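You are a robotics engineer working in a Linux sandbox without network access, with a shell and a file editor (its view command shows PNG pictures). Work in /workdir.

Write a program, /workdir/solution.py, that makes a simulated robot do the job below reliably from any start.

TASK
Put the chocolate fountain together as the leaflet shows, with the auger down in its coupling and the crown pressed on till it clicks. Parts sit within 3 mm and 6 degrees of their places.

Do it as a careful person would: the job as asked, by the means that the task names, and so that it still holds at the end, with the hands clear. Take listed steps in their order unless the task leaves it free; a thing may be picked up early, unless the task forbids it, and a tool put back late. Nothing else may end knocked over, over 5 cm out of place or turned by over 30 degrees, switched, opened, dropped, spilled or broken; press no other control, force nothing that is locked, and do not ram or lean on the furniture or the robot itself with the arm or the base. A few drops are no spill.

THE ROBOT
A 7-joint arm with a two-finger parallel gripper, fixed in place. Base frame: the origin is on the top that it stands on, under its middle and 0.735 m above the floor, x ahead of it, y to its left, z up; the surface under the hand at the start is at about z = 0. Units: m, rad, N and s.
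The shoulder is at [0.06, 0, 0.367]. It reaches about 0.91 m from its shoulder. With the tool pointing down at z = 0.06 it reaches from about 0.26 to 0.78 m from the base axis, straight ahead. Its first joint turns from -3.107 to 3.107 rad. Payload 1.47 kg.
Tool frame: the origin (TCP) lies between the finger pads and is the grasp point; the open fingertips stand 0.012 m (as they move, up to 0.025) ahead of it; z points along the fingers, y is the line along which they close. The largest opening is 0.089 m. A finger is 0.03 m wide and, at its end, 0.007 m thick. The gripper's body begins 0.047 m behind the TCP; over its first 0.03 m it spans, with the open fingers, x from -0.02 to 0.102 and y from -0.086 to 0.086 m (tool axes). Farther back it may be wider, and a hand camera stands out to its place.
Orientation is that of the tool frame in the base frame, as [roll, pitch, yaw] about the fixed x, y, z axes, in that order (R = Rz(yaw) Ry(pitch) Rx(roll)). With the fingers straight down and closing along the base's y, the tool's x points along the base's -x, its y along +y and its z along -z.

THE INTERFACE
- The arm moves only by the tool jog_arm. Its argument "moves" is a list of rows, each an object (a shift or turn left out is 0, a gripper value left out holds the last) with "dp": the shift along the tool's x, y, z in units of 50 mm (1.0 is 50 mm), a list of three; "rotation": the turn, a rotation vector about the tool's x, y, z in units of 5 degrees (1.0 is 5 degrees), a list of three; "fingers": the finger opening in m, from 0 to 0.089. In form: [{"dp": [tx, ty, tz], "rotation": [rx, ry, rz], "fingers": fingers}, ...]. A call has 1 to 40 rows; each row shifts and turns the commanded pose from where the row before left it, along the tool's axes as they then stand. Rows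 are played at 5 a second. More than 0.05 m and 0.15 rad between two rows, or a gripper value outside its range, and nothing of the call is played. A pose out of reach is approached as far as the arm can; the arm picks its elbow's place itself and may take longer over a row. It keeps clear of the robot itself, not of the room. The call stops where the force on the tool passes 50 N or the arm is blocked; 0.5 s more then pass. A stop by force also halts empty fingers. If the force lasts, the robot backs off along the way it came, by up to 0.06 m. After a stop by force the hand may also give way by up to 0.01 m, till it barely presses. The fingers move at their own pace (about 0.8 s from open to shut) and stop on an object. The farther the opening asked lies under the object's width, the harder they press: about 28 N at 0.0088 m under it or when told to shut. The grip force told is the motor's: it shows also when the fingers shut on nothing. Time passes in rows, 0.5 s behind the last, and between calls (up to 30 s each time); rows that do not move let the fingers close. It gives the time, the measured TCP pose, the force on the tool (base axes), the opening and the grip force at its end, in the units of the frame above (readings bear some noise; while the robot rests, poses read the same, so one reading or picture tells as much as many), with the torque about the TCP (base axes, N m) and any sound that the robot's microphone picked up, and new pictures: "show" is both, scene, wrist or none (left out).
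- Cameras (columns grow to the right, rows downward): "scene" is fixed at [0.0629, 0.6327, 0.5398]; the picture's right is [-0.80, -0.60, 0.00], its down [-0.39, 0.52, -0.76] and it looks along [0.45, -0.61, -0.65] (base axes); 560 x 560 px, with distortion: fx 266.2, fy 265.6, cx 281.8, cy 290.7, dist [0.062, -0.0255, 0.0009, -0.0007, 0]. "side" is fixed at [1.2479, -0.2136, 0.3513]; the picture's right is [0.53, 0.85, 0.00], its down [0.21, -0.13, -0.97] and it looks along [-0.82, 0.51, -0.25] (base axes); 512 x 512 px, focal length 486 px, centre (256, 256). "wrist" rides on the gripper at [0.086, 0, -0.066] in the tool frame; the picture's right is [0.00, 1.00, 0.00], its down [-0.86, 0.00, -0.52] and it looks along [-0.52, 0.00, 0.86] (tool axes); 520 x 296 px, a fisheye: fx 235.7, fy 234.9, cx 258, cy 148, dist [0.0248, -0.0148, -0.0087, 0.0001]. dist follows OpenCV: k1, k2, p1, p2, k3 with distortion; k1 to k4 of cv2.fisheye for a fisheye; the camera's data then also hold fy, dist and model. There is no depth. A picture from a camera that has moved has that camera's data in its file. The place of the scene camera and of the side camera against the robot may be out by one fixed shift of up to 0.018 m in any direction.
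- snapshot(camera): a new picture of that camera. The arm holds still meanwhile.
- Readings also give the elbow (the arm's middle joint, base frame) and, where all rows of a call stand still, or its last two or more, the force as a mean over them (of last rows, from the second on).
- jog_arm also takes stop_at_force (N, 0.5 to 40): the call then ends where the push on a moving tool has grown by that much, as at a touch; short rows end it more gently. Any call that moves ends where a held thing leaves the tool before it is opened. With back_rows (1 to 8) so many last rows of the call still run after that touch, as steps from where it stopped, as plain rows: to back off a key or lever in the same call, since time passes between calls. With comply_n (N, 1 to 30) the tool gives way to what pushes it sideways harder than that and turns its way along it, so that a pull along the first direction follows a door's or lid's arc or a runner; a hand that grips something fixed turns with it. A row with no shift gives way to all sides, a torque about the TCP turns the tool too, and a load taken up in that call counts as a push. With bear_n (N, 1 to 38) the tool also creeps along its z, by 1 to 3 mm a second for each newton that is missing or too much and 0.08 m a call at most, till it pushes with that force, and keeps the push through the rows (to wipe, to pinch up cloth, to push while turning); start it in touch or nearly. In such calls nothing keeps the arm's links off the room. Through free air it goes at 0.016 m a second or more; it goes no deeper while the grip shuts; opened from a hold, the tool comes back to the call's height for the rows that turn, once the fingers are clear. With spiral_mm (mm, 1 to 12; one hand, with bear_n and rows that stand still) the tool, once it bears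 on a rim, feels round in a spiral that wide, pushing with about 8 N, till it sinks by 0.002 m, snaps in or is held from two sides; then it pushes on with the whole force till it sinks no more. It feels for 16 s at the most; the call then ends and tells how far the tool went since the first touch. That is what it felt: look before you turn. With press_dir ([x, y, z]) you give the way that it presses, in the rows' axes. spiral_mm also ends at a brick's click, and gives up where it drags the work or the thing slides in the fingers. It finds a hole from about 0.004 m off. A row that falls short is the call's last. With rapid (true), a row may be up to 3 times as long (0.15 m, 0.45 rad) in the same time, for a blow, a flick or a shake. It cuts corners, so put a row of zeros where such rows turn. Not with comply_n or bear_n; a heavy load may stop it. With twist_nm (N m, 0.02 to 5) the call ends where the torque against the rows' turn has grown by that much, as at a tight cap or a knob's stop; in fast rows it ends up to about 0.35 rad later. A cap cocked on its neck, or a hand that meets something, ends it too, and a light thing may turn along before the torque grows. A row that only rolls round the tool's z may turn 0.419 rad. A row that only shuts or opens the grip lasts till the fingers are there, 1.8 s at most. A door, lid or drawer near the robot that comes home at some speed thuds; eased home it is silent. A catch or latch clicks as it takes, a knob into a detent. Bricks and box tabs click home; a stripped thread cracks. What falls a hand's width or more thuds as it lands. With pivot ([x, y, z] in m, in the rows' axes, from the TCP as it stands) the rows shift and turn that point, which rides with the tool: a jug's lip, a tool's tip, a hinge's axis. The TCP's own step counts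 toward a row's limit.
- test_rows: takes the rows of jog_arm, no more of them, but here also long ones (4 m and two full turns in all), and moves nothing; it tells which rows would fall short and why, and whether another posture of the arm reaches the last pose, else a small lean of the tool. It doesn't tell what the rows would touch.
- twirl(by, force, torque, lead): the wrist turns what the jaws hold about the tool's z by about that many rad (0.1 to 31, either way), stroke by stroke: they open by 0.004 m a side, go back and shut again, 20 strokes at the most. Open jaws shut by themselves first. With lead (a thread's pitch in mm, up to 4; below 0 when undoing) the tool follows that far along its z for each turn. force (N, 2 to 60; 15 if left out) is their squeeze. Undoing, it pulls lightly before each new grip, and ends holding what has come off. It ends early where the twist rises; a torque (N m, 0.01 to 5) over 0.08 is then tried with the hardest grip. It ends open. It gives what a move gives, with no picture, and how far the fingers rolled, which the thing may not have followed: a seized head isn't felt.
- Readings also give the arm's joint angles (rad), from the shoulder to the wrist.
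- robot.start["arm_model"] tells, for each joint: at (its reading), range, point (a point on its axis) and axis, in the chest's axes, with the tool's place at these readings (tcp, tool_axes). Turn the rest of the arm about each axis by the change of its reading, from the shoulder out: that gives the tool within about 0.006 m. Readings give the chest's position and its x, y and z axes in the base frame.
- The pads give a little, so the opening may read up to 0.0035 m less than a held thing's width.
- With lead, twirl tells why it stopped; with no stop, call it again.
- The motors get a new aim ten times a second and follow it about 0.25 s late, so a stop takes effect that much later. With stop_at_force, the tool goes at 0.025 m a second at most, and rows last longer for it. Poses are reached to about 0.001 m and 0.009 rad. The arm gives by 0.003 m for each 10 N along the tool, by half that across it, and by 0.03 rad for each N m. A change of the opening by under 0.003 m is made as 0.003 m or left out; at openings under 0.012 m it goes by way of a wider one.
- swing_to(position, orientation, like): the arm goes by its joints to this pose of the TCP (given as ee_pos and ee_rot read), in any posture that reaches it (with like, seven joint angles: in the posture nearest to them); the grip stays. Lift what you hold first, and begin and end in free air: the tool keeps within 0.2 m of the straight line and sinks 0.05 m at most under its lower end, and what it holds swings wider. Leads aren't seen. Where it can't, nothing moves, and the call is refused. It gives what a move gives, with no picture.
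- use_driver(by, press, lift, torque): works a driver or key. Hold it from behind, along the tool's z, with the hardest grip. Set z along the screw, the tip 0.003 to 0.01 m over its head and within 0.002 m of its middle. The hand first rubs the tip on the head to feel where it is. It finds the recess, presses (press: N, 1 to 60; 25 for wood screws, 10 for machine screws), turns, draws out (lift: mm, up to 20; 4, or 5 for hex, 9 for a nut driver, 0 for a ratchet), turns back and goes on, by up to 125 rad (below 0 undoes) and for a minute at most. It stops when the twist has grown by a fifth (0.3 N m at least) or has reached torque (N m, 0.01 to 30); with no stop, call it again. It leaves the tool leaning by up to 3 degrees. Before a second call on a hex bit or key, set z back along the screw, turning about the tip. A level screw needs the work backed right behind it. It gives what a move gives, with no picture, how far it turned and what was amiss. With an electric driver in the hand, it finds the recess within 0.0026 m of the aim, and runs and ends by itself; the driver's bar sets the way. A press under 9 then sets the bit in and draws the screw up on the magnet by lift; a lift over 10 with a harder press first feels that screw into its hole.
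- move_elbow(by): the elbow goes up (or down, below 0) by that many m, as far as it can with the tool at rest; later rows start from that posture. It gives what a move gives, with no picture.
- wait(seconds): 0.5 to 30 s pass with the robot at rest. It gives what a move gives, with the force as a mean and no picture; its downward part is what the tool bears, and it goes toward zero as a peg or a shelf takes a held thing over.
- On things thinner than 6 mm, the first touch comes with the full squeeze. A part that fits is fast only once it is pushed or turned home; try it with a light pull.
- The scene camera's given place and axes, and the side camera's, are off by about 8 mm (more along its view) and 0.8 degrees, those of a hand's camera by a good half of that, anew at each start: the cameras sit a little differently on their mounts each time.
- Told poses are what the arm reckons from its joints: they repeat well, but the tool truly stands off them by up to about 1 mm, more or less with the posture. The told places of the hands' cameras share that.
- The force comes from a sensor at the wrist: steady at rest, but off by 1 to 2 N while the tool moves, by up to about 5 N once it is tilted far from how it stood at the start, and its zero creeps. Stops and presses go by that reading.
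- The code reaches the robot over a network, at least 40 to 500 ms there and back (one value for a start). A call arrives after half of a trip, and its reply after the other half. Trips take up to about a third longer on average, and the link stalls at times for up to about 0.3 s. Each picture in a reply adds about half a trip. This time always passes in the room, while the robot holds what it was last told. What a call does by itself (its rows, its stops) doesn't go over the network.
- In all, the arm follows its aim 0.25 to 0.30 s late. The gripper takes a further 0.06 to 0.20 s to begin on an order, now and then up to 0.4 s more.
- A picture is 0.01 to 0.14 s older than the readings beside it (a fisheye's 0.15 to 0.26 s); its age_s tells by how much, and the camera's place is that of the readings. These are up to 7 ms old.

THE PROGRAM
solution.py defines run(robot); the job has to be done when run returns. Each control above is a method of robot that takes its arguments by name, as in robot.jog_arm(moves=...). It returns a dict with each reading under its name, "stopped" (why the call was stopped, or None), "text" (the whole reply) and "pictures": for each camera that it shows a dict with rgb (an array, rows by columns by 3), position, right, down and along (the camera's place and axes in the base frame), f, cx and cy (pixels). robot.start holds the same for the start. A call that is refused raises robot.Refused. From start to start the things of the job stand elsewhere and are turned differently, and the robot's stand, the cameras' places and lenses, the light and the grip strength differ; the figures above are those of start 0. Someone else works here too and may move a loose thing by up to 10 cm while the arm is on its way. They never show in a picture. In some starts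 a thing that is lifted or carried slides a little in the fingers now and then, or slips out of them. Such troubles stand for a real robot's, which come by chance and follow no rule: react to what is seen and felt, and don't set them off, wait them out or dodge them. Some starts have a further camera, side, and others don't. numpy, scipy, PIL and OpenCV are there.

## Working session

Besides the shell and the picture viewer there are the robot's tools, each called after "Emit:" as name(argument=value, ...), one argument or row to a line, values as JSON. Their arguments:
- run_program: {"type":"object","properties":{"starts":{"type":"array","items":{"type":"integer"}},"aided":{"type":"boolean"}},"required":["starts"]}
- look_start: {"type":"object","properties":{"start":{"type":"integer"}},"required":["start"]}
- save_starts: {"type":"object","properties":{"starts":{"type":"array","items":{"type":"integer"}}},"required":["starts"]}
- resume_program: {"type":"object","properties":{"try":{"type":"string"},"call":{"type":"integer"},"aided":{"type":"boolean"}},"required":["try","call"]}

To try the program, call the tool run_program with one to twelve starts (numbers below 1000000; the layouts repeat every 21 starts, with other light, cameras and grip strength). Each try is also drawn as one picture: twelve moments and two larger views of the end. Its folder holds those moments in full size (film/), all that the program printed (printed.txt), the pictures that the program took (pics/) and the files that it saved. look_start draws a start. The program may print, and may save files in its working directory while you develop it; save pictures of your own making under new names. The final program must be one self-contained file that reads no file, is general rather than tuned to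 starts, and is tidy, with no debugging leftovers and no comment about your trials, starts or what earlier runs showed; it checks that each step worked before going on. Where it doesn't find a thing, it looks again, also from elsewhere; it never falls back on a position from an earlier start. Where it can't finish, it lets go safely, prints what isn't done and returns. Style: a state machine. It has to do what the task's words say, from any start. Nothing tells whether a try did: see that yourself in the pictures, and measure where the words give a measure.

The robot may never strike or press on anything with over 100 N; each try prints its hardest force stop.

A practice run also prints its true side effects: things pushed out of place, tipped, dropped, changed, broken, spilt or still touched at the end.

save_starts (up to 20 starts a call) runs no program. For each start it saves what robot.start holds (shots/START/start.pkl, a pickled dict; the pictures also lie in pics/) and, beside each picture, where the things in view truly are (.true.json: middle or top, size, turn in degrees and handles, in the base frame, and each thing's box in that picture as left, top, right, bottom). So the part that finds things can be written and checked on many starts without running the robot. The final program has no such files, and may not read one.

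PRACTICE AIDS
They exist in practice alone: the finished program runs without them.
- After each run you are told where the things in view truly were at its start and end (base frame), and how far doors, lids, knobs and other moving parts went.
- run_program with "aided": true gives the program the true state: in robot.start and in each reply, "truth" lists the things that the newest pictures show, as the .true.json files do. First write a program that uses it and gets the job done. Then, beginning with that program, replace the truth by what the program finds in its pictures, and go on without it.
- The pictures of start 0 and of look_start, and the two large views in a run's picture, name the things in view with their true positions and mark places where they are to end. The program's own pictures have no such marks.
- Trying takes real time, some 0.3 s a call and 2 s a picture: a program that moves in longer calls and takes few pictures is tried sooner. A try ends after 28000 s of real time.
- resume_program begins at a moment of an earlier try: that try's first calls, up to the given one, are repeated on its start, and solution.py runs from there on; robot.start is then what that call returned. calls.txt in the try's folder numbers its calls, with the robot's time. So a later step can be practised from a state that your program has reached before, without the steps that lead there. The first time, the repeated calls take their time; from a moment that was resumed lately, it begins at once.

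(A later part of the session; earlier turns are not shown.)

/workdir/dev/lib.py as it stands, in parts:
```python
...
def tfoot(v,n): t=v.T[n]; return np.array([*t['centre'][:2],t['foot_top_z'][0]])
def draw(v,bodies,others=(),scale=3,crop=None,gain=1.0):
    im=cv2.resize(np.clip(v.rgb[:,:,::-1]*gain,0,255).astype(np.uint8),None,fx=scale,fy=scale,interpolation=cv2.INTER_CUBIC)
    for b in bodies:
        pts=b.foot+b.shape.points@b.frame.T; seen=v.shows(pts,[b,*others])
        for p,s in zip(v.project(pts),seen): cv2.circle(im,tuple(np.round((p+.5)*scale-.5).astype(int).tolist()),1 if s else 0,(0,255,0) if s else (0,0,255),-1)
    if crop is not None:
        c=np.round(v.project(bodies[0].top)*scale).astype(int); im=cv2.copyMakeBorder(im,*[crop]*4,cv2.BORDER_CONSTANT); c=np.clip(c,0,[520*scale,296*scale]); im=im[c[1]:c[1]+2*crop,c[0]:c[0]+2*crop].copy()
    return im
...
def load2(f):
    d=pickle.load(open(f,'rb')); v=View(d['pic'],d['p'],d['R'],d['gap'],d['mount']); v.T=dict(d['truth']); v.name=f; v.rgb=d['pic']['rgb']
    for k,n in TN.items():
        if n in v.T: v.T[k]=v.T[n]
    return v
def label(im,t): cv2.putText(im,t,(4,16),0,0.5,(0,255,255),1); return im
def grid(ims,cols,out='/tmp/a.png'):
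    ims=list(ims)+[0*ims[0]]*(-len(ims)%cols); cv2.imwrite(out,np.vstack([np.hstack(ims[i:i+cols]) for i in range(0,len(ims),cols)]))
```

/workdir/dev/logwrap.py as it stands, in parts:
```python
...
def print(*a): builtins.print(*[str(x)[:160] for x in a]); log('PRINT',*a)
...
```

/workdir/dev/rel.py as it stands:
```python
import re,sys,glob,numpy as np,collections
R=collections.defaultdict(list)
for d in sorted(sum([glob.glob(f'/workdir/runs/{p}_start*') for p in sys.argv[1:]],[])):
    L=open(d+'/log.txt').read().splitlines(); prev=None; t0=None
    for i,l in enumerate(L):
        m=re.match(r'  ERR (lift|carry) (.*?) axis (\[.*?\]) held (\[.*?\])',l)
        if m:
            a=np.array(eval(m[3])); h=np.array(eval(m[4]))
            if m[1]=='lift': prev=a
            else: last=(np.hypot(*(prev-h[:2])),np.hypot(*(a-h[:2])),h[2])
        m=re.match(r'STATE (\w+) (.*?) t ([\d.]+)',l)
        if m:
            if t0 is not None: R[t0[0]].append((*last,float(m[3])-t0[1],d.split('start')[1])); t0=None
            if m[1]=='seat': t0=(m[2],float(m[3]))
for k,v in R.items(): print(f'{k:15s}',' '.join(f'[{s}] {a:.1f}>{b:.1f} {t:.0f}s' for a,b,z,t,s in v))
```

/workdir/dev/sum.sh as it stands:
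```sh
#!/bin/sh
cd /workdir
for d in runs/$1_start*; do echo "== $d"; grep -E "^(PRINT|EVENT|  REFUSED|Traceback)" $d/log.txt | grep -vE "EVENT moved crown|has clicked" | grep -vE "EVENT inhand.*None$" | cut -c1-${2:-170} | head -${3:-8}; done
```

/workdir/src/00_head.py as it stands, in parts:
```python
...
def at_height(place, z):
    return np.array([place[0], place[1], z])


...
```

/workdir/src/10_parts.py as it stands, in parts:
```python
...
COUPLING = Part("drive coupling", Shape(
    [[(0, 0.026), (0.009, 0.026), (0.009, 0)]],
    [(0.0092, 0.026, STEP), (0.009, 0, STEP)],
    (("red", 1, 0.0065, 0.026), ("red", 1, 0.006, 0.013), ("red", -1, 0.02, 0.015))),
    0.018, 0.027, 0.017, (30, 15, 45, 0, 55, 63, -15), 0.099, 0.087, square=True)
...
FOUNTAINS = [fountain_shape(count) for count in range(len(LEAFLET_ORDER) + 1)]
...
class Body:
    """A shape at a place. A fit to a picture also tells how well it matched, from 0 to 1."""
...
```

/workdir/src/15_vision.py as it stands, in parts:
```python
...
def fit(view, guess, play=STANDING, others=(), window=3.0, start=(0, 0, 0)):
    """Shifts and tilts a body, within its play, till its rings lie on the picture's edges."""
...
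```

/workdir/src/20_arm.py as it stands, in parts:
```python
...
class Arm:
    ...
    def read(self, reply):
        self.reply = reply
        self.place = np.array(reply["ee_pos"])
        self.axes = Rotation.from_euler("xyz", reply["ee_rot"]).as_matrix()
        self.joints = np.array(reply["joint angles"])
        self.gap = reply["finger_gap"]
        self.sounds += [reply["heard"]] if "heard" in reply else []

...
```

Emit:
run_program(
  starts=[4,8,7,13,14,15,16,17,19,20,2,6],
  aided=true,
)

```text
start 4: the program ran to its end; ended at 448 s after 322 calls; force stops 0; side effects: none; picture: runs/016_start4/film.png
truly, at the start (base frame, m): chocolate fountain base middle [0.46, 0.26, 0.05], turned 0.0 degrees; fountain basin middle [0.138, 0.307, 0.023], turned 0.0 degrees; drive coupling middle [0.285, 0.196, 0.017], turned -95.0 degrees; auger middle [0.29, 0.282, 0.071], turned 0.0 degrees; fountain tower middle [0.29, 0.362, 0.084], turned 0.0 degrees; lump sieve middle [0.736, 0.219, 0.017], turned 0.0 degrees; large tier middle [0.655, 0.337, 0.019], turned 0.0 degrees; medium tier middle [0.805, 0.347, 0.019], turned 0.0 degrees; small tier middle [0.63, 0.212, 0.019], turned 0.0 degrees; fountain crown middle [0.838, 0.217, 0.019], turned 0.0 degrees
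truly, at the end (base frame, m): chocolate fountain base middle [0.46, 0.26, 0.05], turned 0.0 degrees; fountain basin middle [0.461, 0.26, 0.094], turned -90.0 degrees; drive coupling middle [0.46, 0.26, 0.1], turned -89.0 degrees; auger middle [0.46, 0.26, 0.168], turned 3.0 degrees; fountain tower middle [0.462, 0.26, 0.159], turned -32.0 degrees; lump sieve middle [0.462, 0.26, 0.092], turned 79.0 degrees; large tier middle [0.462, 0.26, 0.127], turned 0.0 degrees; medium tier middle [0.461, 0.26, 0.163], turned 29.0 degrees; small tier middle [0.462, 0.26, 0.2], turned 41.0 degrees; fountain crown middle [0.462, 0.26, 0.244], turned 49.0 degrees; chocolate fountain leaflet middle [0.449, 0.543, 0.133], turned -5.0 degrees; tier tray middle [0.73, 0.287, 0.006], turned 0.0 degrees; basin tray middle [0.19, 0.287, 0.008], turned 0.0 degrees
truly, parts that move: kitchen tap lever turns from 0 (shut) to 40 (open) degrees: -0 at the start, -0 to -0 on the way, -0 at the end
The fountain is together and its crown has clicked.

start 8: the program ran to its end; ended at 374 s after 215 calls; force stops 0; side effects: none; picture: runs/016_start8/film.png
truly, at the start (base frame, m): chocolate fountain base middle [0.46, 0.26, 0.05], turned 0.0 degrees; fountain basin middle [0.116, 0.3, 0.023], turned 2.0 degrees; drive coupling middle [0.237, 0.225, 0.017], turned -137.0 degrees; auger middle [0.269, 0.28, 0.071], turned 2.0 degrees; fountain tower middle [0.266, 0.359, 0.084], turned 2.0 degrees; lump sieve middle [0.736, 0.208, 0.017], turned -1.0 degrees; large tier middle [0.657, 0.327, 0.019], turned -1.0 degrees; medium tier middle [0.807, 0.335, 0.019], turned -1.0 degrees; small tier middle [0.63, 0.202, 0.019], turned -1.0 degrees; fountain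 crown middle [0.833, 0.234, 0.019], turned 169.0 degrees; basin tray middle [0.169, 0.281, 0.008], turned 2.0 degrees
truly, at the end (base frame, m): chocolate fountain base middle [0.46, 0.259, 0.05], turned -1.0 degrees; fountain basin middle [0.459, 0.259, 0.094], turned -86.0 degrees; drive coupling middle [0.238, 0.287, 0.017], turned -131.0 degrees; auger middle [0.269, 0.28, 0.071], turned 2.0 degrees; fountain tower middle [0.266, 0.359, 0.084], turned 2.0 degrees; lump sieve middle [0.736, 0.208, 0.017], turned -1.0 degrees; large tier middle [0.657, 0.327, 0.019], turned -1.0 degrees; medium tier middle [0.807, 0.335, 0.019], turned -1.0 degrees; small tier middle [0.63, 0.202, 0.019], turned -1.0 degrees; fountain crown middle [0.833, 0.234, 0.019], turned 169.0 degrees; basin tray middle [0.169, 0.281, 0.008], turned 2.0 degrees; chocolate fountain leaflet middle [0.445, 0.54, 0.133], turned 3.0 degrees
grasp, drive coupling: it has moved
grasp, drive coupling: it is not where it was
grasp, drive coupling: it is not where it was
grasp, drive coupling: it is not where it was
grasp, drive coupling: it is not where it was
grasp, drive coupling: it is not where it was
grasp, drive coupling: it is not where it was
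grasp, drive coupling: it is not where it was
grasp, drive coupling: it is not where it was
Not done: the drive coupling is not fitted, the auger is not fitted, the tower is not fitted, the lump sieve is not fitted, the large tier is not fitted, the medium tier

start 7: the program ran to its end; ended at 770 s after 433 calls; force stops 0; side effects: none; picture: runs/016_start7/film.png
truly, at the start (base frame, m): chocolate fountain base middle [0.51, 0.21, 0.05], turned 0.0 degrees; fountain basin middle [0.188, 0.257, 0.023], turned 0.0 degrees; drive coupling middle [0.289, 0.135, 0.017], turned 142.0 degrees; auger middle [0.34, 0.232, 0.071], turned 0.0 degrees; fountain tower middle [0.34, 0.312, 0.084], turned 0.0 degrees; lump sieve middle [0.779, 0.161, 0.017], turned 2.0 degrees; large tier middle [0.695, 0.277, 0.019], turned 2.0 degrees; medium tier middle [0.845, 0.291, 0.019], turned 2.0 degrees; small tier middle [0.674, 0.152, 0.019], turned 2.0 degrees; fountain crown middle [0.882, 0.162, 0.019], turned 2.0 degrees; chocolate fountain leaflet middle [0.496, 0.488, 0.133], turned 2.0 degrees; basin tray middle [0.24, 0.237, 0.008], turned 0.0 degrees; kitchen tap lever middle [0.478, 0.725, 0.247], turned to -0.0 degrees (shut 0.0, open 40.0)
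truly, at the end (base frame, m): chocolate fountain base middle [0.511, 0.216, 0.05], turned 2.0 degrees; fountain basin middle [0.511, 0.216, 0.094], turned -94.0 degrees; drive coupling middle [0.491, 0.217, 0.095], turned 111.0 degrees; auger middle [0.475, 0.238, 0.112], turned -40.0 degrees; fountain tower middle [0.34, 0.312, 0.084], turned 0.0 degrees; lump sieve middle [0.779, 0.161, 0.017], turned 2.0 degrees; large tier middle [0.695, 0.277, 0.019], turned 2.0 degrees; medium tier middle [0.845, 0.291, 0.019], turned 2.0 degrees; small tier middle [0.674, 0.152, 0.019], turned 2.0 degrees; fountain crown middle [0.882, 0.162, 0.019], turned 2.0 degrees; tier tray middle [0.772, 0.229, 0.006], turned 2.0 degrees; chocolate fountain leaflet middle [0.496, 0.488, 0.133], turned 2.0 degrees
truly, parts that move: kitchen tap lever turns from 0 (shut) to 40 (open) degrees: -0 at the start, -0 to -0 on the way, -0 at the end; kitchen tap spout turns from 0 (shut) to 60 (open) degrees: 0 at the start, 0 to 0 on the way, 0 at the end
search, auger: it is not to be seen
search, auger: it is not to be seen
search, auger: it is not to be seen
search, auger: it is not to be seen
search, auger: it is not to be seen
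search, auger: it is not to be seen
search, auger: it is not to be seen
search, auger: it is not to be seen
search, auger: it is not to be seen
Not done: the auger is not fitted, the tower is not fitted, the lump sieve is not fitted, the large tier is not fitted, the medium tier is not fitted, the small tier is n

start 13: the program ran to its end; ended at 424 s after 322 calls; force stops 0; side effects: none; picture: runs/016_start13/film.png
truly, at the start (base frame, m): chocolate fountain base middle [0.49, -0.21, 0.05], turned -180.0 degrees; fountain basin middle [0.812, -0.257, 0.023], turned 180.0 degrees; drive coupling middle [0.718, -0.149, 0.017], turned 66.0 degrees; auger middle [0.66, -0.232, 0.071], turned 180.0 degrees; fountain tower middle [0.66, -0.312, 0.084], turned 180.0 degrees; lump sieve middle [0.214, -0.169, 0.017], turned 180.0 degrees; large tier middle [0.295, -0.287, 0.019], turned 180.0 degrees; medium tier middle [0.145, -0.297, 0.019], turned -180.0 degrees; small tier middle [0.32, -0.162, 0.019], turned -180.0 degrees; fountain crown middle [0.112, -0.167, 0.019], turned -180.0 degrees; tier tray middle [0.22, -0.237, 0.006], turned -180.0 degrees; chocolate fountain leaflet middle [0.45, -0.489, 0.133], turned -176.0 degrees; plug middle [0.08, -0.696, 0.191], turned 0.0 degrees
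truly, at the end (base frame, m): chocolate fountain base middle [0.49, -0.21, 0.05], turned 180.0 degrees; fountain basin middle [0.49, -0.21, 0.094], turned 94.0 degrees; drive coupling middle [0.49, -0.21, 0.1], turned 2.0 degrees; auger middle [0.49, -0.21, 0.168], turned -178.0 degrees; fountain tower middle [0.491, -0.21, 0.159], turned -179.0 degrees; lump sieve middle [0.491, -0.21, 0.092], turned -15.0 degrees; large tier middle [0.491, -0.21, 0.127], turned -178.0 degrees; medium tier middle [0.491, -0.21, 0.163], turned -179.0 degrees; small tier middle [0.491, -0.21, 0.199], turned -149.0 degrees; fountain crown middle [0.491, -0.21, 0.244], turned 136.0 degrees; chocolate fountain leaflet middle [0.45, -0.489, 0.133], turned -176.0 degrees; tier tray middle [0.22, -0.237, 0.006], turned -180.0 degrees
truly, parts that move: kitchen tap lever turns from 0 (shut) to 40 (open) degrees: -0 at the start, -0 to -0 on the way, -0 at the end; kitchen tap spout turns from 0 (shut) to 60 (open) degrees: 0 at the start, 0 to 0 on the way, 0 at the end
The fountain is together and its crown has clicked.

start 14: the program ran to its end; ended at 624 s after 400 calls; force stops 0; side effects: none; picture: runs/016_start14/film.png
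truly, at the start (base frame, m): chocolate fountain base middle [0.495, 0.198, 0.05], turned -135.0 degrees; fountain basin middle [0.771, 0.416, 0.023], turned -135.0 degrees; drive coupling middle [0.633, 0.463, 0.017], turned -28.0 degrees; auger middle [0.646, 0.325, 0.071], turned -135.0 degrees; fountain tower middle [0.703, 0.269, 0.084], turned -135.0 degrees; lump sieve middle [0.271, 0.032, 0.017], turned -135.0 degrees; large tier middle [0.412, 0.006, 0.019], turned -135.0 degrees; medium tier middle [0.313, -0.108, 0.019], turned -135.0 degrees; small tier middle [0.341, 0.112, 0.019], turned -135.0 degrees; fountain crown middle [0.197, -0.039, 0.019], turned -135.0 degrees; tier tray middle [0.323, -0.012, 0.006], turned -135.0 degrees
truly, at the end (base frame, m): chocolate fountain base middle [0.495, 0.198, 0.05], turned -135.0 degrees; fountain basin middle [0.77, 0.421, 0.023], turned -135.0 degrees; drive coupling middle [0.633, 0.463, 0.017], turned -28.0 degrees; auger middle [0.646, 0.326, 0.071], turned -135.0 degrees; fountain tower middle [0.703, 0.269, 0.084], turned -135.0 degrees; lump sieve middle [0.271, 0.032, 0.017], turned -135.0 degrees; large tier middle [0.412, 0.006, 0.019], turned -135.0 degrees; medium tier middle [0.313, -0.108, 0.019], turned -135.0 degrees; small tier middle [0.341, 0.112, 0.019], turned -135.0 degrees; fountain crown middle [0.197, -0.039, 0.019], turned -135.0 degrees; chocolate fountain leaflet middle [0.76, 0.071, 0.133], turned -132.0 degrees; tier tray middle [0.323, -0.012, 0.006], turned -135.0 degrees; basin tray middle [0.72, 0.393, 0.008], turned -135.0 degrees
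truly, parts that move: kitchen tap spout turns from 0 (shut) to 60 (open) degrees: 0 at the start, 0 to 0 on the way, 0 at the end; kitchen tap lever turns from 0 (shut) to 40 (open) degrees: -0 at the start, -0 to -0 on the way, -0 at the end
survey, basin: not to be seen: basin
carry, basin: the fountain is not where it was
carry, basin: the fountain is not where it was
carry, basin: the fountain is not where it was
carry, basin: the fountain is not where it was
grasp, basin: it is not where it was
carry, basin: the fountain is not where it was
carry, basin: the fountain is not where it was
carry, basin: the fountain is not where it was
carry, basin: the fountain is not where it was
Not done: the basin is not fitted, the drive coupling is not fitted, the auger is not fitted, the tower is not fitted, the lump sieve is not fitted, the large tier is not

start 15: the program ran to its end; ended at 741 s after 516 calls; force stops 0; side effects: none; picture: runs/016_start15/film.png
truly, at the start (base frame, m): chocolate fountain base middle [0.49, -0.21, 0.05], turned -180.0 degrees; fountain basin middle [0.812, -0.257, 0.023], turned 180.0 degrees; drive coupling middle [0.688, -0.174, 0.017], turned -158.0 degrees; auger middle [0.66, -0.232, 0.071], turned 180.0 degrees; fountain tower middle [0.66, -0.312, 0.084], turned 180.0 degrees; lump sieve middle [0.214, -0.169, 0.017], turned 180.0 degrees; large tier middle [0.295, -0.287, 0.019], turned 180.0 degrees; medium tier middle [0.145, -0.297, 0.019], turned -180.0 degrees; small tier middle [0.32, -0.162, 0.019], turned -180.0 degrees; fountain crown middle [0.112, -0.167, 0.019], turned -180.0 degrees; tier tray middle [0.22, -0.237, 0.006], turned -180.0 degrees; chocolate fountain leaflet middle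 [0.518, -0.493, 0.133], turned -179.0 degrees
truly, at the end (base frame, m): chocolate fountain base middle [0.49, -0.21, 0.05], turned 180.0 degrees; fountain basin middle [0.49, -0.21, 0.094], turned 95.0 degrees; drive coupling middle [0.49, -0.21, 0.1], turned 180.0 degrees; auger middle [0.491, -0.21, 0.168], turned 179.0 degrees; fountain tower middle [0.491, -0.21, 0.159], turned -180.0 degrees; lump sieve middle [0.491, -0.21, 0.092], turned -15.0 degrees; large tier middle [0.491, -0.21, 0.127], turned -180.0 degrees; medium tier middle [0.491, -0.21, 0.163], turned -180.0 degrees; small tier middle [0.491, -0.21, 0.199], turned -150.0 degrees; fountain crown middle [0.491, -0.21, 0.244], turned 135.0 degrees; chocolate fountain leaflet middle [0.518, -0.493, 0.133], turned -179.0 degrees; tier tray middle [0.22, -0.237, 0.006], turned 180.0 degrees
carry, basin: the fountain is not where it was
lift, basin: a move was stopped: stopped in row 3: the held thing left the tool; the commanded pose is now the measured one
carry, basin: the fountain is not where it was
carry, basin: the fountain is not where it was
grasp, drive coupling: it is not where it was
lift, crown: it slid in the fingers
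The fountain is together and its crown has clicked.

start 16: the program ran to its end; ended at 409 s after 322 calls; force stops 0; side effects: none; picture: runs/016_start16/film.png
truly, at the start (base frame, m): chocolate fountain base middle [0.509, -0.141, 0.05], turned -45.0 degrees; fountain basin middle [0.293, 0.132, 0.023], turned -44.0 degrees; drive coupling middle [0.31, -0.055, 0.017], turned 136.0 degrees; auger middle [0.384, 0.008, 0.071], turned -44.0 degrees; fountain tower middle [0.44, 0.065, 0.084], turned -44.0 degrees; lump sieve middle [0.675, -0.366, 0.017], turned -45.0 degrees; large tier middle [0.701, -0.225, 0.019], turned -45.0 degrees; medium tier middle [0.815, -0.324, 0.019], turned -45.0 degrees; small tier middle [0.595, -0.296, 0.019], turned -45.0 degrees; fountain crown middle [0.738, -0.426, 0.019], turned -48.0 degrees; chocolate fountain leaflet middle [0.656, 0.093, 0.133], turned -44.0 degrees; basin tray middle [0.316, 0.081, 0.008], turned -44.0 degrees
truly, at the end (base frame, m): chocolate fountain base middle [0.509, -0.141, 0.05], turned -45.0 degrees; fountain basin middle [0.51, -0.141, 0.094], turned -30.0 degrees; drive coupling middle [0.509, -0.141, 0.1], turned 46.0 degrees; auger middle [0.51, -0.141, 0.168], turned -44.0 degrees; fountain tower middle [0.511, -0.142, 0.159], turned -90.0 degrees; lump sieve middle [0.511, -0.143, 0.092], turned 15.0 degrees; large tier middle [0.511, -0.142, 0.128], turned -45.0 degrees; medium tier middle [0.511, -0.142, 0.164], turned -15.0 degrees; small tier middle [0.511, -0.142, 0.199], turned 0.0 degrees; fountain crown middle [0.511, -0.142, 0.244], turned 91.0 degrees; chocolate fountain leaflet middle [0.656, 0.093, 0.133], turned -44.0 degrees; tier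 tray middle [0.719, -0.313, 0.006], turned -45.0 degrees
truly, parts that move: kitchen tap spout turns from 0 (shut) to 60 (open) degrees: 0 at the start, 0 to 0 on the way, 0 at the end
The fountain is together and its crown has clicked.

start 17: the program ran to its end; ended at 755 s after 443 calls; force stops 0; side effects: none; picture: runs/016_start17/film.png
truly, at the start (base frame, m): chocolate fountain base middle [0.46, 0.26, 0.05], turned 0.0 degrees; fountain basin middle [0.117, 0.307, 0.023], turned -1.0 degrees; drive coupling middle [0.268, 0.182, 0.017], turned 106.0 degrees; auger middle [0.269, 0.28, 0.071], turned -1.0 degrees; fountain tower middle [0.27, 0.36, 0.084], turned -1.0 degrees; lump sieve middle [0.738, 0.211, 0.017], turned 2.0 degrees; large tier middle [0.652, 0.325, 0.019], turned 2.0 degrees; medium tier middle [0.801, 0.342, 0.019], turned 2.0 degrees; small tier middle [0.632, 0.2, 0.019], turned 2.0 degrees; fountain crown middle [0.828, 0.23, 0.019], turned -97.0 degrees; chocolate fountain leaflet middle [0.418, 0.528, 0.133], turned 1.0 degrees; basin tray middle [0.169, 0.286, 0.008], turned -1.0 degrees
truly, at the end (base frame, m): chocolate fountain base middle [0.46, 0.26, 0.05], turned 0.0 degrees; fountain basin middle [0.46, 0.26, 0.094], turned -90.0 degrees; drive coupling middle [0.46, 0.26, 0.1], turned 93.0 degrees; auger middle [0.46, 0.26, 0.168], turned -83.0 degrees; fountain tower middle [0.087, 0.28, 0.026], turned -147.0 degrees; lump sieve middle [0.738, 0.211, 0.017], turned 2.0 degrees; large tier middle [0.652, 0.325, 0.019], turned 2.0 degrees; medium tier middle [0.801, 0.342, 0.019], turned 2.0 degrees; small tier middle [0.632, 0.2, 0.019], turned 2.0 degrees; fountain crown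 middle [0.828, 0.23, 0.019], turned -97.0 degrees; tier tray middle [0.729, 0.279, 0.006], turned 2.0 degrees
truly, parts that move: kitchen tap lever turns from 0 (shut) to 40 (open) degrees: -0 at the start, -0 to -0 on the way, -0 at the end; kitchen tap spout turns from 0 (shut) to 60 (open) degrees: 0 at the start, 0 to 0 on the way, 0 at the end
carry, tower: a swing was stopped: the held thing left the tool; the commanded pose is now the measured one
search, tower: it is not to be seen
search, tower: it is not to be seen
search, tower: it is not to be seen
search, tower: it is not to be seen
search, tower: it is not to be seen
search, tower: it is not to be seen
search, tower: it is not to be seen
search, tower: it is not to be seen
search, tower: it is not to be seen
Not done: the tower is not fitted, the lump sieve is not fitted, the large tier is not fitted, the medium tier is not fitted, the small tier is not fitted, the crown is n

start 19: the program ran to its end; ended at 507 s after 334 calls; force stops 0; side effects: none; picture: runs/016_start19/film.png
truly, at the start (base frame, m): chocolate fountain base middle [0.509, -0.141, 0.05], turned -45.0 degrees; fountain basin middle [0.315, 0.119, 0.023], turned -45.0 degrees; drive coupling middle [0.301, -0.047, 0.017], turned 171.0 degrees; auger middle [0.404, -0.006, 0.071], turned -45.0 degrees; fountain tower middle [0.461, 0.051, 0.084], turned -45.0 degrees; lump sieve middle [0.669, -0.367, 0.017], turned -46.0 degrees; large tier middle [0.697, -0.227, 0.019], turned -46.0 degrees; medium tier middle [0.809, -0.328, 0.019], turned -46.0 degrees; small tier middle [0.59, -0.296, 0.019], turned -46.0 degrees; fountain crown middle [0.738, -0.442, 0.019], turned -46.0 degrees; basin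 tray middle [0.337, 0.069, 0.008], turned -45.0 degrees; chocolate fountain leaflet middle [0.691, 0.077, 0.133], turned -42.0 degrees
truly, at the end (base frame, m): chocolate fountain base middle [0.419, -0.183, 0.05], turned -43.0 degrees; fountain basin middle [0.314, 0.121, 0.023], turned -60.0 degrees; drive coupling middle [0.301, -0.047, 0.017], turned 171.0 degrees; auger middle [0.405, -0.006, 0.071], turned -45.0 degrees; fountain tower middle [0.461, 0.051, 0.084], turned -45.0 degrees; lump sieve middle [0.669, -0.367, 0.017], turned -46.0 degrees; large tier middle [0.697, -0.227, 0.019], turned -46.0 degrees; medium tier middle [0.809, -0.328, 0.019], turned -46.0 degrees; small tier middle [0.59, -0.296, 0.019], turned -46.0 degrees; fountain crown middle [0.738, -0.442, 0.019], turned -46.0 degrees; basin tray middle [0.337, 0.069, 0.008], turned -45.0 degrees; chocolate fountain leaflet middle [0.691, 0.077, 0.133], turned -42.0 degrees
truly, parts that move: kitchen tap lever turns from 0 (shut) to 40 (open) degrees: -0 at the start, -0 to -0 on the way, -0 at the end; kitchen tap spout turns from 0 (shut) to 60 (open) degrees: 0 at the start, 0 to 0 on the way, 0 at the end
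carry, basin: the arm has no posture for it
carry, basin: the arm has no posture for it
carry, basin: the fountain is not where it was
carry, basin: the arm has no posture for it
carry, basin: the fountain is not where it was
carry, basin: the fountain is not where it was
Not done: the basin is not fitted, the drive coupling is not fitted, the auger is not fitted, the tower is not fitted, the lump sieve is not fitted, the large tier is not

start 20: the program ran to its end; ended at 854 s after 517 calls; force stops 0; side effects: none; picture: runs/016_start20/film.png
truly, at the start (base frame, m): chocolate fountain base middle [0.46, 0.26, 0.05], turned 0.0 degrees; fountain basin middle [0.138, 0.307, 0.023], turned 0.0 degrees; drive coupling middle [0.252, 0.224, 0.017], turned 117.0 degrees; auger middle [0.29, 0.282, 0.071], turned 0.0 degrees; fountain tower middle [0.29, 0.362, 0.084], turned 0.0 degrees; lump sieve middle [0.736, 0.219, 0.017], turned 0.0 degrees; large tier middle [0.655, 0.337, 0.019], turned 0.0 degrees; medium tier middle [0.805, 0.347, 0.019], turned 0.0 degrees; small tier middle [0.63, 0.212, 0.019], turned 0.0 degrees; fountain crown middle [0.838, 0.217, 0.019], turned 0.0 degrees; basin tray middle [0.19, 0.287, 0.008], turned 0.0 degrees; chocolate fountain leaflet middle [0.411, 0.531, 0.133], turned -1.0 degrees
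truly, at the end (base frame, m): chocolate fountain base middle [0.46, 0.26, 0.05], turned 0.0 degrees; fountain basin middle [0.461, 0.26, 0.094], turned -92.0 degrees; drive coupling middle [0.46, 0.26, 0.1], turned 88.0 degrees; auger middle [0.46, 0.26, 0.168], turned -3.0 degrees; fountain tower middle [0.392, 0.362, 0.028], turned 125.0 degrees; lump sieve middle [0.736, 0.219, 0.017], turned 0.0 degrees; large tier middle [0.655, 0.337, 0.019], turned 0.0 degrees; medium tier middle [0.805, 0.347, 0.019], turned 0.0 degrees; small tier middle [0.63, 0.212, 0.019], turned 0.0 degrees; fountain crown middle [0.838, 0.217, 0.019], turned 0.0 degrees; tier tray middle [0.73, 0.287, 0.006], turned 0.0 degrees
truly, parts that move: kitchen tap lever turns from 0 (shut) to 40 (open) degrees: -0 at the start, -0 to -0 on the way, -0 at the end; kitchen tap spout turns from 0 (shut) to 60 (open) degrees: 0 at the start, 0 to 0 on the way, 0 at the end
carry, basin: the fountain is not where it was
lift, basin: it is not in the fingers
grasp, tower: it is not in the fingers
search, tower: it is not to be seen
search, tower: it is not to be seen
search, tower: it is not to be seen
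search, tower: it is not to be seen
search, tower: it is not to be seen
search, tower: it is not to be seen
search, tower: it is not to be seen
search, tower: it is not to be seen
search, tower: it is not to be seen
Not done: the tower is not fitted, the lump sieve is not fitted, the large tier is not fitted, the medium tier is not fitted, the small tier is not fitted, the crown is n

start 2: the program ran to its end; ended at 474 s after 348 calls; force stops 0; side effects: none; picture: runs/016_start2/film.png
truly, at the start (base frame, m): chocolate fountain base middle [0.41, 0.26, 0.05], turned 0.0 degrees; fountain basin middle [0.088, 0.307, 0.023], turned 0.0 degrees; drive coupling middle [0.239, 0.192, 0.017], turned -72.0 degrees; auger middle [0.24, 0.282, 0.071], turned 0.0 degrees; fountain tower middle [0.24, 0.362, 0.084], turned 0.0 degrees; lump sieve middle [0.677, 0.214, 0.017], turned 0.0 degrees; large tier middle [0.596, 0.332, 0.019], turned 0.0 degrees; medium tier middle [0.746, 0.342, 0.019], turned 0.0 degrees; small tier middle [0.571, 0.207, 0.019], turned 0.0 degrees; fountain crown middle [0.779, 0.212, 0.019], turned 0.0 degrees; tier tray middle [0.671, 0.282, 0.006], turned 0.0 degrees
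truly, at the end (base frame, m): chocolate fountain base middle [0.41, 0.26, 0.05], turned 0.0 degrees; fountain basin middle [0.41, 0.26, 0.094], turned -90.0 degrees; drive coupling middle [0.41, 0.26, 0.1], turned -87.0 degrees; auger middle [0.41, 0.26, 0.168], turned 6.0 degrees; fountain tower middle [0.41, 0.26, 0.159], turned 0.0 degrees; lump sieve middle [0.409, 0.261, 0.092], turned 60.0 degrees; large tier middle [0.41, 0.26, 0.128], turned 15.0 degrees; medium tier middle [0.41, 0.261, 0.164], turned 14.0 degrees; small tier middle [0.41, 0.26, 0.199], turned 60.0 degrees; fountain crown middle [0.41, 0.26, 0.244], turned 16.0 degrees; chocolate fountain leaflet middle [0.438, 0.539, 0.133], turned -3.0 degrees; tier tray middle [0.671, 0.282, 0.006], turned 0.0 degrees; basin tray middle [0.14, 0.287, 0.008], turned 0.0 degrees
grasp, tower: it is not in the fingers
The fountain is together and its crown has clicked.

start 6: the program ran to its end; ended at 493 s after 337 calls; force stops 0; side effects: none; picture: runs/016_start6/film.png
truly, at the start (base frame, m): chocolate fountain base middle [0.49, -0.21, 0.05], turned -180.0 degrees; fountain basin middle [0.812, -0.257, 0.023], turned 180.0 degrees; drive coupling middle [0.693, -0.154, 0.017], turned 8.0 degrees; auger middle [0.66, -0.232, 0.071], turned 180.0 degrees; fountain tower middle [0.66, -0.312, 0.084], turned 180.0 degrees; lump sieve middle [0.214, -0.169, 0.017], turned 180.0 degrees; large tier middle [0.295, -0.287, 0.019], turned 180.0 degrees; medium tier middle [0.145, -0.297, 0.019], turned -180.0 degrees; small tier middle [0.32, -0.162, 0.019], turned -180.0 degrees; fountain crown middle [0.112, -0.167, 0.019], turned -180.0 degrees; tier tray middle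 [0.22, -0.237, 0.006], turned -180.0 degrees; basin tray middle [0.76, -0.237, 0.008], turned 180.0 degrees
truly, at the end (base frame, m): chocolate fountain base middle [0.49, -0.21, 0.05], turned -180.0 degrees; fountain basin middle [0.49, -0.21, 0.094], turned 95.0 degrees; drive coupling middle [0.49, -0.21, 0.1], turned 0.0 degrees; auger middle [0.49, -0.21, 0.168], turned -178.0 degrees; fountain tower middle [0.49, -0.211, 0.159], turned -177.0 degrees; lump sieve middle [0.491, -0.211, 0.092], turned -15.0 degrees; large tier middle [0.49, -0.211, 0.127], turned -179.0 degrees; medium tier middle [0.49, -0.211, 0.164], turned 175.0 degrees; small tier middle [0.49, -0.211, 0.2], turned -154.0 degrees; fountain crown middle [0.49, -0.211, 0.244], turned 135.0 degrees; chocolate fountain leaflet middle [0.455, -0.494, 0.133], turned -178.0 degrees; tier tray middle [0.22, -0.237, 0.006], turned 180.0 degrees
truly, parts that move: kitchen tap lever turns from 0 (shut) to 40 (open) degrees: -0 at the start, -0 to -0 on the way, -0 at the end; kitchen tap spout turns from 0 (shut) to 60 (open) degrees: 0 at the start, 0 to 0 on the way, 0 at the end
The fountain is together and its crown has clicked.
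```

```bash
cd /workdir; dev/sum.sh 016 190 7 | grep -v "not to be seen" | grep -v "is not where it was"; sed -n '/STATE carry auger/,/STATE review/p' runs/016_start7/log.txt | cut -c1-210 | head -40
```

```text
== runs/016_start13
== runs/016_start14
== runs/016_start15
  REFUSED swing_to [-0.948, -0.311, 0.077, 2.147, 0.026, 1.304, 2.262] -> [ 0.2691 -0.9264  0.      1.8779 -0.3268  1.7383  0.5323] [ 0.2742 -0.0262  0.6691] it found no way there; nothing m
PRINT lift, basin: a move was stopped: stopped in row 3: the held thing left the tool; the commanded pose is now the measured one
EVENT moved drive coupling 219 352.4 [0.688, -0.174, 0.017] [0.729, -0.215, 0.017] -158.0 -168.0 0 tcp [0.6884, -0.1727, 0.0993]
== runs/016_start16
  REFUSED swing_to [-0.885, -0.269, 0.398, 2.086, 0.105, 1.302, 2.613] -> [ 0.2691 -0.926   0.      1.8773 -0.3269  1.7384  0.5322] [ 0.2742 -0.0262  0.6691] it found no way there; nothing m
== runs/016_start17
EVENT inhand tower 135 197.8 [-33.5, -175.5, 203.0] tilt 90 [0.169, 0.365, 0.029] gap 0.0203 the held thing left the tool; the commanded pose is now the measured one
PRINT carry, tower: a swing was stopped: the held thing left the tool; the commanded pose is now the measured one
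EVENT moved tower 136 199.9 [0.169, 0.365, 0.029] [0.087, 0.28, 0.026] -122.0 -147.0 94 tcp [0.3578, 0.3642, 0.3075]
== runs/016_start19
EVENT moved base 15 46.5 [0.509, -0.141, 0.05] [0.446, -0.17, 0.05] -45.0 -43.0 0 tcp [0.4872, -0.193, 0.1334]
EVENT moved base 16 47.7 [0.446, -0.17, 0.05] [0.419, -0.183, 0.05] -43.0 -43.0 0 tcp [0.4881, -0.193, 0.1333]
PRINT carry, basin: the arm has no posture for it
PRINT carry, basin: the arm has no posture for it
PRINT carry, basin: the arm has no posture for it
== runs/016_start2
PRINT grasp, tower: it is not in the fingers
== runs/016_start20
EVENT moved tower 57 107.6 [0.29, 0.362, 0.084] [0.392, 0.362, 0.028] 0.0 125.0 99 tcp [0.4613, 0.2033, 0.233]
PRINT lift, basin: it is not in the fingers
  REFUSED swing_to [0.761, 0.41, 0.916, 1.567, -0.084, 1.792, -2.644] -> [ 0.823   0.4158  0.      1.7103 -0.618   1.0333  1.7651] [0.5326 0.3621 0.2782] it found no way there; nothing moved
  REFUSED swing_to [0.761, 0.41, 0.916, 1.567, -0.084, 1.792, -2.644] -> [ 0.7813  0.5164  0.      1.5415 -0.5672  1.1964  1.8989] [0.5567 0.3398 0.2782] it found no way there; nothing moved
PRINT grasp, tower: it is not in the fingers
== runs/016_start4
EVENT inhand lump sieve 180 268.4 [-0.6, 1.5, -2.3] tilt 0 [0.463, 0.26, 0.092] gap 0.0565 stopped in row 6: it sank and bears again, or is held from two sides; the commanded pose is now the
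== runs/016_start6
== runs/016_start7
EVENT moved base 50 106.5 [0.51, 0.21, 0.05] [0.511, 0.216, 0.05] 0.0 2.0 0 tcp [0.512, 0.2127, 0.1057]
EVENT moved drive coupling 136 252.6 [0.492, 0.222, 0.095] [0.491, 0.217, 0.095] 117.0 111.0 44 tcp [0.5103, 0.2141, 0.293]
EVENT moved auger 136 252.6 [0.504, 0.218, 0.165] [0.475, 0.238, 0.112] -6.0 -40.0 73 tcp [0.5103, 0.2141, 0.293]
== runs/016_start8
EVENT moved drive coupling 68 129.5 [0.237, 0.225, 0.017] [0.238, 0.287, 0.017] -137.0 -131.0 0 tcp [0.2391, 0.2233, 0.0453]
PRINT grasp, drive coupling: it has moved
STATE carry auger t 241.5 # 126 cpu 28
  #127 swing ([0.35, -0.25, 0.04, 2.49, 0.62, 1.07, -2.05], 'dq 0.02') t243.0 p[0.3428, 0.2292, 0.2817] F[-0.2, 0.2, -0.3] g0.013  
  #128 swing ([0.26, 0.21, -0.04, 1.95, 0.57, 1.17, -2.05], 'dq 0.04') t244.6 p[0.5142, 0.2073, 0.2879] F[-0.1, -0.7, -0.7] g0.013  
  #130 wait {'seconds': 0.5} t245.7 p[0.5143, 0.2073, 0.2879] F[0.0, -0.4, -0.4] g0.013  
  #131 snap
  #132 jog_a  t246.9 p[0.5116, 0.213, 0.2879] F[0.1, -0.3, -0.5] g0.013  
  ERR carry auger axis [-0.1, -0.9] held [1.9, -1.4, -3.7] tilt 1 sq 0.3
STATE seat auger t 246.9 # 132 cpu 29
  #133 jog_a  t247.9 p[0.5107, 0.2132, 0.2683] F[0.3, -0.3, -0.1] g0.013  
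  #134 jog_a {'stop_at_force': 4} t249.9 p[0.5103, 0.2134, 0.2482] F[0.0, -0.3, -0.3] g0.013  
EVENT inhand auger 135 251.4 [0.9, -3.8, 4.4] tilt 4 [0.504, 0.218, 0.165] gap 0.0277 None
  #135 jog_a  t251.4 p[0.5103, 0.2134, 0.2482] F[0.1, -0.3, -0.3] g0.0277  
EVENT moved drive coupling 136 252.6 [0.492, 0.222, 0.095] [0.491, 0.217, 0.095] 117.0 111.0 44 tcp [0.5103, 0.2141, 0.293]
EVENT moved auger 136 252.6 [0.504, 0.218, 0.165] [0.475, 0.238, 0.112] -6.0 -40.0 73 tcp [0.5103, 0.2141, 0.293]
  #136 jog_a  t252.6 p[0.5103, 0.2141, 0.293] F[-0.1, 0.0, 0.0] g0.0277  
  ERR seat auger axis [-0.1, -0.9]
STATE inspect auger t 252.6 # 136 cpu 29
  #137 wait {'seconds': 0.5} t253.7 p[0.5105, 0.2139, 0.2929] F[0.0, 0.1, -0.2] g0.0277  
  #138 snap
  ERR inspect auger axis [-0.2, -1.4] foot [-36.0, 22.0, 80.0] tilt 73
STATE review auger t 253.7 # 138 cpu 29
```

```bash
cd /workdir && for s in 20 2; do sed -n '/STATE grasp tower/,/STATE back_off/p' runs/016_start$s/log.txt | cut -c1-210 | head -22; done;  sed -n '/STATE lift tower/,/STATE back_off/p' runs/016_start17/log.txt | cut -c1-210 | head -22
```

```text
STATE grasp tower t 267.8 # 183 cpu 36
  #184 jog_a  t269.7 p[0.4611, 0.2582, 0.2925] F[0.7, -0.5, -0.2] g0.0497  
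  #185 swing ([0.21, 0.4, -0.03, 1.7, 0.57, 1.2, -1.99], 'dq 0.03') t272.3 p[0.5796, 0.2085, 0.2826] F[0.9, -0.7, -0.1] g0.0497  
  #186 swing ([0.21, 0.46, -0.01, 1.75, 0.59, 1.1, -2.05], 'dq 0.01') t274.1 p[0.5802, 0.2073, 0.2333] F[0.7, -0.7, -0.2] g0.0497  
  #188 wait {'seconds': 0.5} t275.5 p[0.5797, 0.2068, 0.2334] F[0.8, -0.9, -0.3] g0.0497  
  #189 snap
  ERR grasp tower axis [0.9, 0.0]
STATE grasp tower t 275.5 # 189 cpu 36
  #190 jog_a  t276.9 p[0.5796, 0.2068, 0.2332] F[0.9, -0.9, -0.1] g0.0497  
  #191 swing ([0.22, 0.53, -0.0, 1.64, 0.58, 1.12, -2.0], 'dq 0.00') t278.3 p[0.6003, 0.2261, 0.2332] F[0.7, -0.8, -0.4] g0.0497  
  #193 wait {'seconds': 0.5} t279.7 p[0.6, 0.2258, 0.2334] F[0.8, -0.8, -0.1] g0.0497  
  #194 snap
  ERR grasp tower axis [0.9, 0.0]
STATE grasp tower t 279.7 # 194 cpu 37
  #195 jog_a  t281.1 p[0.6, 0.2258, 0.2334] F[0.7, -0.6, -0.5] g0.0497  
  #196 swing ([0.22, 0.57, 0.0, 1.58, 0.58, 1.13, -1.98], 'dq 0.00') t282.4 p[0.6098, 0.234, 0.2325] F[0.7, -0.8, -0.2] g0.0497  
  #198 wait {'seconds': 0.5} t283.8 p[0.6094, 0.2338, 0.2329] F[0.6, -0.8, -0.5] g0.0497  
  #199 snap
  #200 jog_a  t285.1 p[0.6136, 0.2382, 0.2332] F[0.6, -0.6, -0.4] g0.0497  
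  #201 jog_a {'stop_at_force': 7} t288.5 p[0.6132, 0.2383, 0.1656] F[0.7, -0.7, 0.1] g0.0497  
  #202 wait {'seconds': 0.5} t289.7 p[0.6133, 0.2382, 0.1659] F[0.6, -0.6, -0.1] g0.0497  
  #203 snap
STATE grasp tower t 164.5 # 114 cpu 28
  #115 jog_a  t166.3 p[0.4107, 0.2597, 0.2914] F[0.4, -0.1, -0.9] g0.0496  
  #116 swing ([0.21, 0.42, 0.01, 1.79, 0.49, 1.23, -2.28], 'dq 0.01') t168.7 p[0.529, 0.2077, 0.2335] F[0.4, 0.0, -0.6] g0.0496  
  #118 wait {'seconds': 0.5} t170.0 p[0.5292, 0.2074, 0.2336] F[0.3, -0.1, -0.8] g0.0496  
  #119 snap
  ERR grasp tower axis [-0.0, 0.4]
STATE grasp tower t 170.0 # 119 cpu 28
  #120 jog_a  t172.2 p[0.5296, 0.2063, 0.2326] F[0.4, 0.1, -0.7] g0.0496  
  #121 swing ([0.22, 0.48, 0.02, 1.7, 0.48, 1.25, -2.25], 'dq 0.02') t173.5 p[0.5442, 0.2214, 0.2325] F[0.3, -0.1, -0.7] g0.0496  
  #123 wait {'seconds': 0.5} t174.9 p[0.5439, 0.2212, 0.2326] F[0.3, -0.1, -0.7] g0.0496  
  #124 snap
  ERR grasp tower axis [-0.0, 0.4]
STATE grasp tower t 174.9 # 124 cpu 29
  #125 jog_a  t176.3 p[0.5439, 0.2212, 0.2326] F[0.4, -0.1, -0.8] g0.0496  
  #126 swing ([0.23, 0.5, 0.03, 1.67, 0.48, 1.25, -2.24], 'dq 0.03') t177.6 p[0.5498, 0.2272, 0.2326] F[0.5, 0.1, -0.8] g0.0496  
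  #128 wait {'seconds': 0.5} t178.9 p[0.5497, 0.227, 0.2326] F[0.5, 0.0, -0.9] g0.0496  
  #129 snap
  #130 jog_a  t180.1 p[0.5524, 0.2293, 0.2327] F[0.3, -0.1, -0.7] g0.0496  
  #131 jog_a {'stop_at_force': 7} t183.5 p[0.5525, 0.2297, 0.1659] F[0.3, 0.0, -0.6] g0.0496  
  #132 wait {'seconds': 0.5} t184.7 p[0.5525, 0.2296, 0.1661] F[0.4, 0.0, -0.7] g0.0496  
  #133 snap
  #134 jog_a  t185.8 p[0.553, 0.2301, 0.1627] F[0.5, -0.1, -0.6] g0.0496  
STATE lift tower t 192.8 # 131 cpu 29
  #132 jog_a  t194.4 p[0.2705, 0.3575, 0.1938] F[-0.5, -0.2, -1.2] g0.0339  
  #133 wait {'seconds': 0.5} t195.6 p[0.2703, 0.3577, 0.1936] F[-0.4, -0.2, -1.2] g0.0339  
  #134 snap
  ERR lift tower axis [-0.5, 0.2] held [-0.1, -0.8, -0.5] tilt 0
STATE carry tower t 195.6 # 134 cpu 29
EVENT inhand tower 135 197.8 [-33.5, -175.5, 203.0] tilt 90 [0.169, 0.365, 0.029] gap 0.0203 the held thing left the tool; the commanded pose is now the measured one
  #135 swing ([0.74, -0.08, -0.05, 2.3, 0.67, 0.86, -1.66], 'dq 0.54') t197.8 p[0.3607, 0.3552, 0.2982] F[5.9, -3.3, -2.2] g0.0203 the held thing left the tool; the commanded pose is now the  
  ERR carry tower axis [-0.5, 0.2] held [189.9, -8.7, 191.1] tilt 90
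PRINT carry, tower: a swing was stopped: the held thing left the tool; the commanded pose is now the measured one
STATE back_off tower t 197.8 # 135 cpu 29
```

```bash
cd /workdir && grep -E "ERR (see_f|carry|seat|inspect|lift) (basin|drive)" runs/016_start7/log.txt | cut -c1-150; sed -n '/STATE seat basin/,/STATE inspect/p;/STATE seat drive/,/STATE inspect/p' runs/016_start7/log.txt | cut -c1-250 | grep -E "spiral|stop_at" | sed 's/stopped in row.*{/{/' | cut -c1-170; python dev/rel.py 016 | head -2; cat > dev/v8.py <<'E'
exec(open('/workdir/dev/lib.py').read())
ims=[]
for s,pat,k,cnt in ((14,'carry_basin',0,0),(15,'carry_basin',0,0),(7,'carry_basin',0,0),(19,'carry_basin',0,0),(7,'carry_coupling',0,1),(7,'inspect_coupling',0,2),(8,'grasp_coupling',2,None),(8,'grasp_coupling',3,None)):
    f=sorted(glob.glob(f'runs/016_start{s}/*{pat}.pkl'))[k]; v=load2(f); ax=at_height(tfoot(v,'base'),0)
    b=fit(v,Body(FOUNTAINS[cnt],ax) if cnt is not None else Body(COUPLING.shape,tfoot(v,'coupling'))); print(f,round(b.match,2))
    ims.append(label(draw(v,[b],scale=1.5,gain=1.3),f[9:]))
grid(ims,2)
E
python dev/v8.py
```

```text
  ERR lift basin axis [1.3, -2.1] held [0.1, 1.7, 0.1] tilt 0
  ERR carry basin axis [0.4, -1.9] held [2.2, -1.3, -0.3] tilt 0
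  ERR seat basin axis [-0.6, -7.9]
  ERR inspect basin axis [0.4, -1.8] foot [-1.0, -1.0, 75.0] tilt 0
  ERR lift drive coupling axis [0.4, -1.8] held [0.7, 0.4, -0.2] tilt 1 sq -0.6
  ERR carry drive coupling axis [0.6, -1.5] held [1.1, -0.9, -0.1] tilt 1 sq -0.6
  ERR carry drive coupling axis [0.9, -0.9] held [1.3, -0.4, -0.2] tilt 1 sq 0.1
  ERR seat drive coupling axis [0.9, -0.9]
  ERR inspect drive coupling axis [1.0, -1.1] foot [-19.0, 6.0, 77.0] tilt 38
  #49 jog_a {'stop_at_force': 4} t88.9 p[0.5105, 0.2077, 0.1118] F[1.5, 0.4, -2.4] g0.058 stopped in row 10: the force on the tool changed by as much  
  #50 jog_a {'bear_n': 8, 'spiral_mm': 3} t106.5 p[0.512, 0.2127, 0.1057] F[0.7, 3.2, 1.9] g0.0569  {'the tool went since the first touch': [0.0012, 0.0054, 0.0002]}
  #51 jog_a {'stop_at_force': 4} t107.7 p[0.5117, 0.2128, 0.1057] F[0.7, 2.3, -2.0] g0.0569 stopped in row 2: the force on the tool changed by as much a 
  #88 jog_a {'stop_at_force': 4} t143.6 p[0.5132, 0.2143, 0.1354] F[-0.1, -0.1, 0.3] g0.0187 stopped in row 5: the force on the tool changed by as much a 
  #89 jog_a {'bear_n': 8, 'spiral_mm': 3} t155.8 p[0.508, 0.2145, 0.1356] F[0.4, 0.6, 1.1] g0.0184 {'the tool went since the first touch': [-0.0054, 0.0003, 0.0001]}
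  #90 jog_a {'stop_at_force': 15} t156.7 p[0.5073, 0.2146, 0.1415] F[-0.2, -0.1, -0.3] g0.0184  
  #95 jog_a {'stop_at_force': 4} t161.5 p[0.5134, 0.2144, 0.138] F[-0.2, 0.0, 0.6] g0.0184 stopped in row 4: the force on the tool changed by as much a 
  #96 jog_a {'bear_n': 8, 'spiral_mm': 3} t178.8 p[0.5066, 0.2145, 0.1357] F[4.5, 6.8, 6.7] g0.0184  {'the tool went since the first touch': [-0.0071, 0.0, -0.0023]}
  #97 jog_a {'stop_at_force': 4} t180.0 p[0.508, 0.215, 0.1351] F[0.0, 0.1, 1.0] g0.0184 stopped in row 3: the force on the tool changed by as much a 
  #98 jog_a {'bear_n': 8, 'spiral_mm': 3} t188.6 p[0.4995, 0.2184, 0.1342] F[-3.2, -2.0, 11.5] g0.0184  {'the tool went since the first touch': [-0.0087, 0.0029, -0.0007]
  #99 jog_a {'stop_at_force': 15} t189.5 p[0.4981, 0.2179, 0.137] F[-0.1, 0.3, -0.2] g0.0184  
  #100 jog_a {'stop_at_force': 15} t190.4 p[0.4996, 0.2185, 0.1434] F[-0.1, 0.0, -0.2] g0.0184  
  #102 jog_a {'stop_at_force': 4} t193.0 p[0.513, 0.2136, 0.1382] F[-0.4, -0.1, 0.5] g0.0184 stopped in row 4: the force on the tool changed by as much a 
  #103 jog_a {'bear_n': 8, 'spiral_mm': 3} t210.2 p[0.5086, 0.2172, 0.1341] F[-1.3, -2.7, 8.6] g0.0184  {'the tool went since the first touch': [-0.0046, 0.0036, -0.0041]
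  #104 jog_a {'stop_at_force': 4} t211.2 p[0.5083, 0.2174, 0.1342] F[0.7, -0.6, 0.5] g0.0184 stopped in row 2: the force on the tool changed by as much a 
  #105 jog_a {'bear_n': 8, 'spiral_mm': 3} t221.0 p[0.4956, 0.2197, 0.1219] F[-0.5, -0.1, 0.8] g0.0184 {'the tool went since the first touch': [-0.0125, 0.0021, -0.0125]}
  #106 jog_a {'stop_at_force': 4} t221.9 p[0.4959, 0.2198, 0.1219] F[0.1, 0.1, -0.1] g0.0184  
basin           [13] 1.2>4.8 17s [15] 0.2>0.9 10s [16] 1.1>4.3 15s [17] 0.5>1.0 7s [2] 0.7>1.1 8s [20] 2.0>1.3 10s [4] 0.4>0.3 10s [6] 1.4>2.0 11s [7] 1.2>1.9 25s [8] 1.8>1.4 27s
drive coupling  [13] 1.8>1.5 11s [15] 1.6>1.7 15s [16] 1.4>0.8 8s [17] 0.2>1.3 13s [2] 1.2>1.6 10s [20] 0.9>0.3 6s [4] 1.0>0.5 27s [6] 0.8>1.1 16s [7] 1.7>0.6 86s
runs/016_start14/075_carry_basin.pkl 0.2
runs/016_start15/044_carry_basin.pkl 0.21
runs/016_start7/046_carry_basin.pkl 0.28
runs/016_start19/055_carry_basin.pkl 0.2
runs/016_start7/078_carry_coupling.pkl 0.37
runs/016_start7/110_inspect_coupling.pkl 0.47
runs/016_start8/086_grasp_coupling.pkl 0.12
runs/016_start8/103_grasp_coupling.pkl 0.12
```

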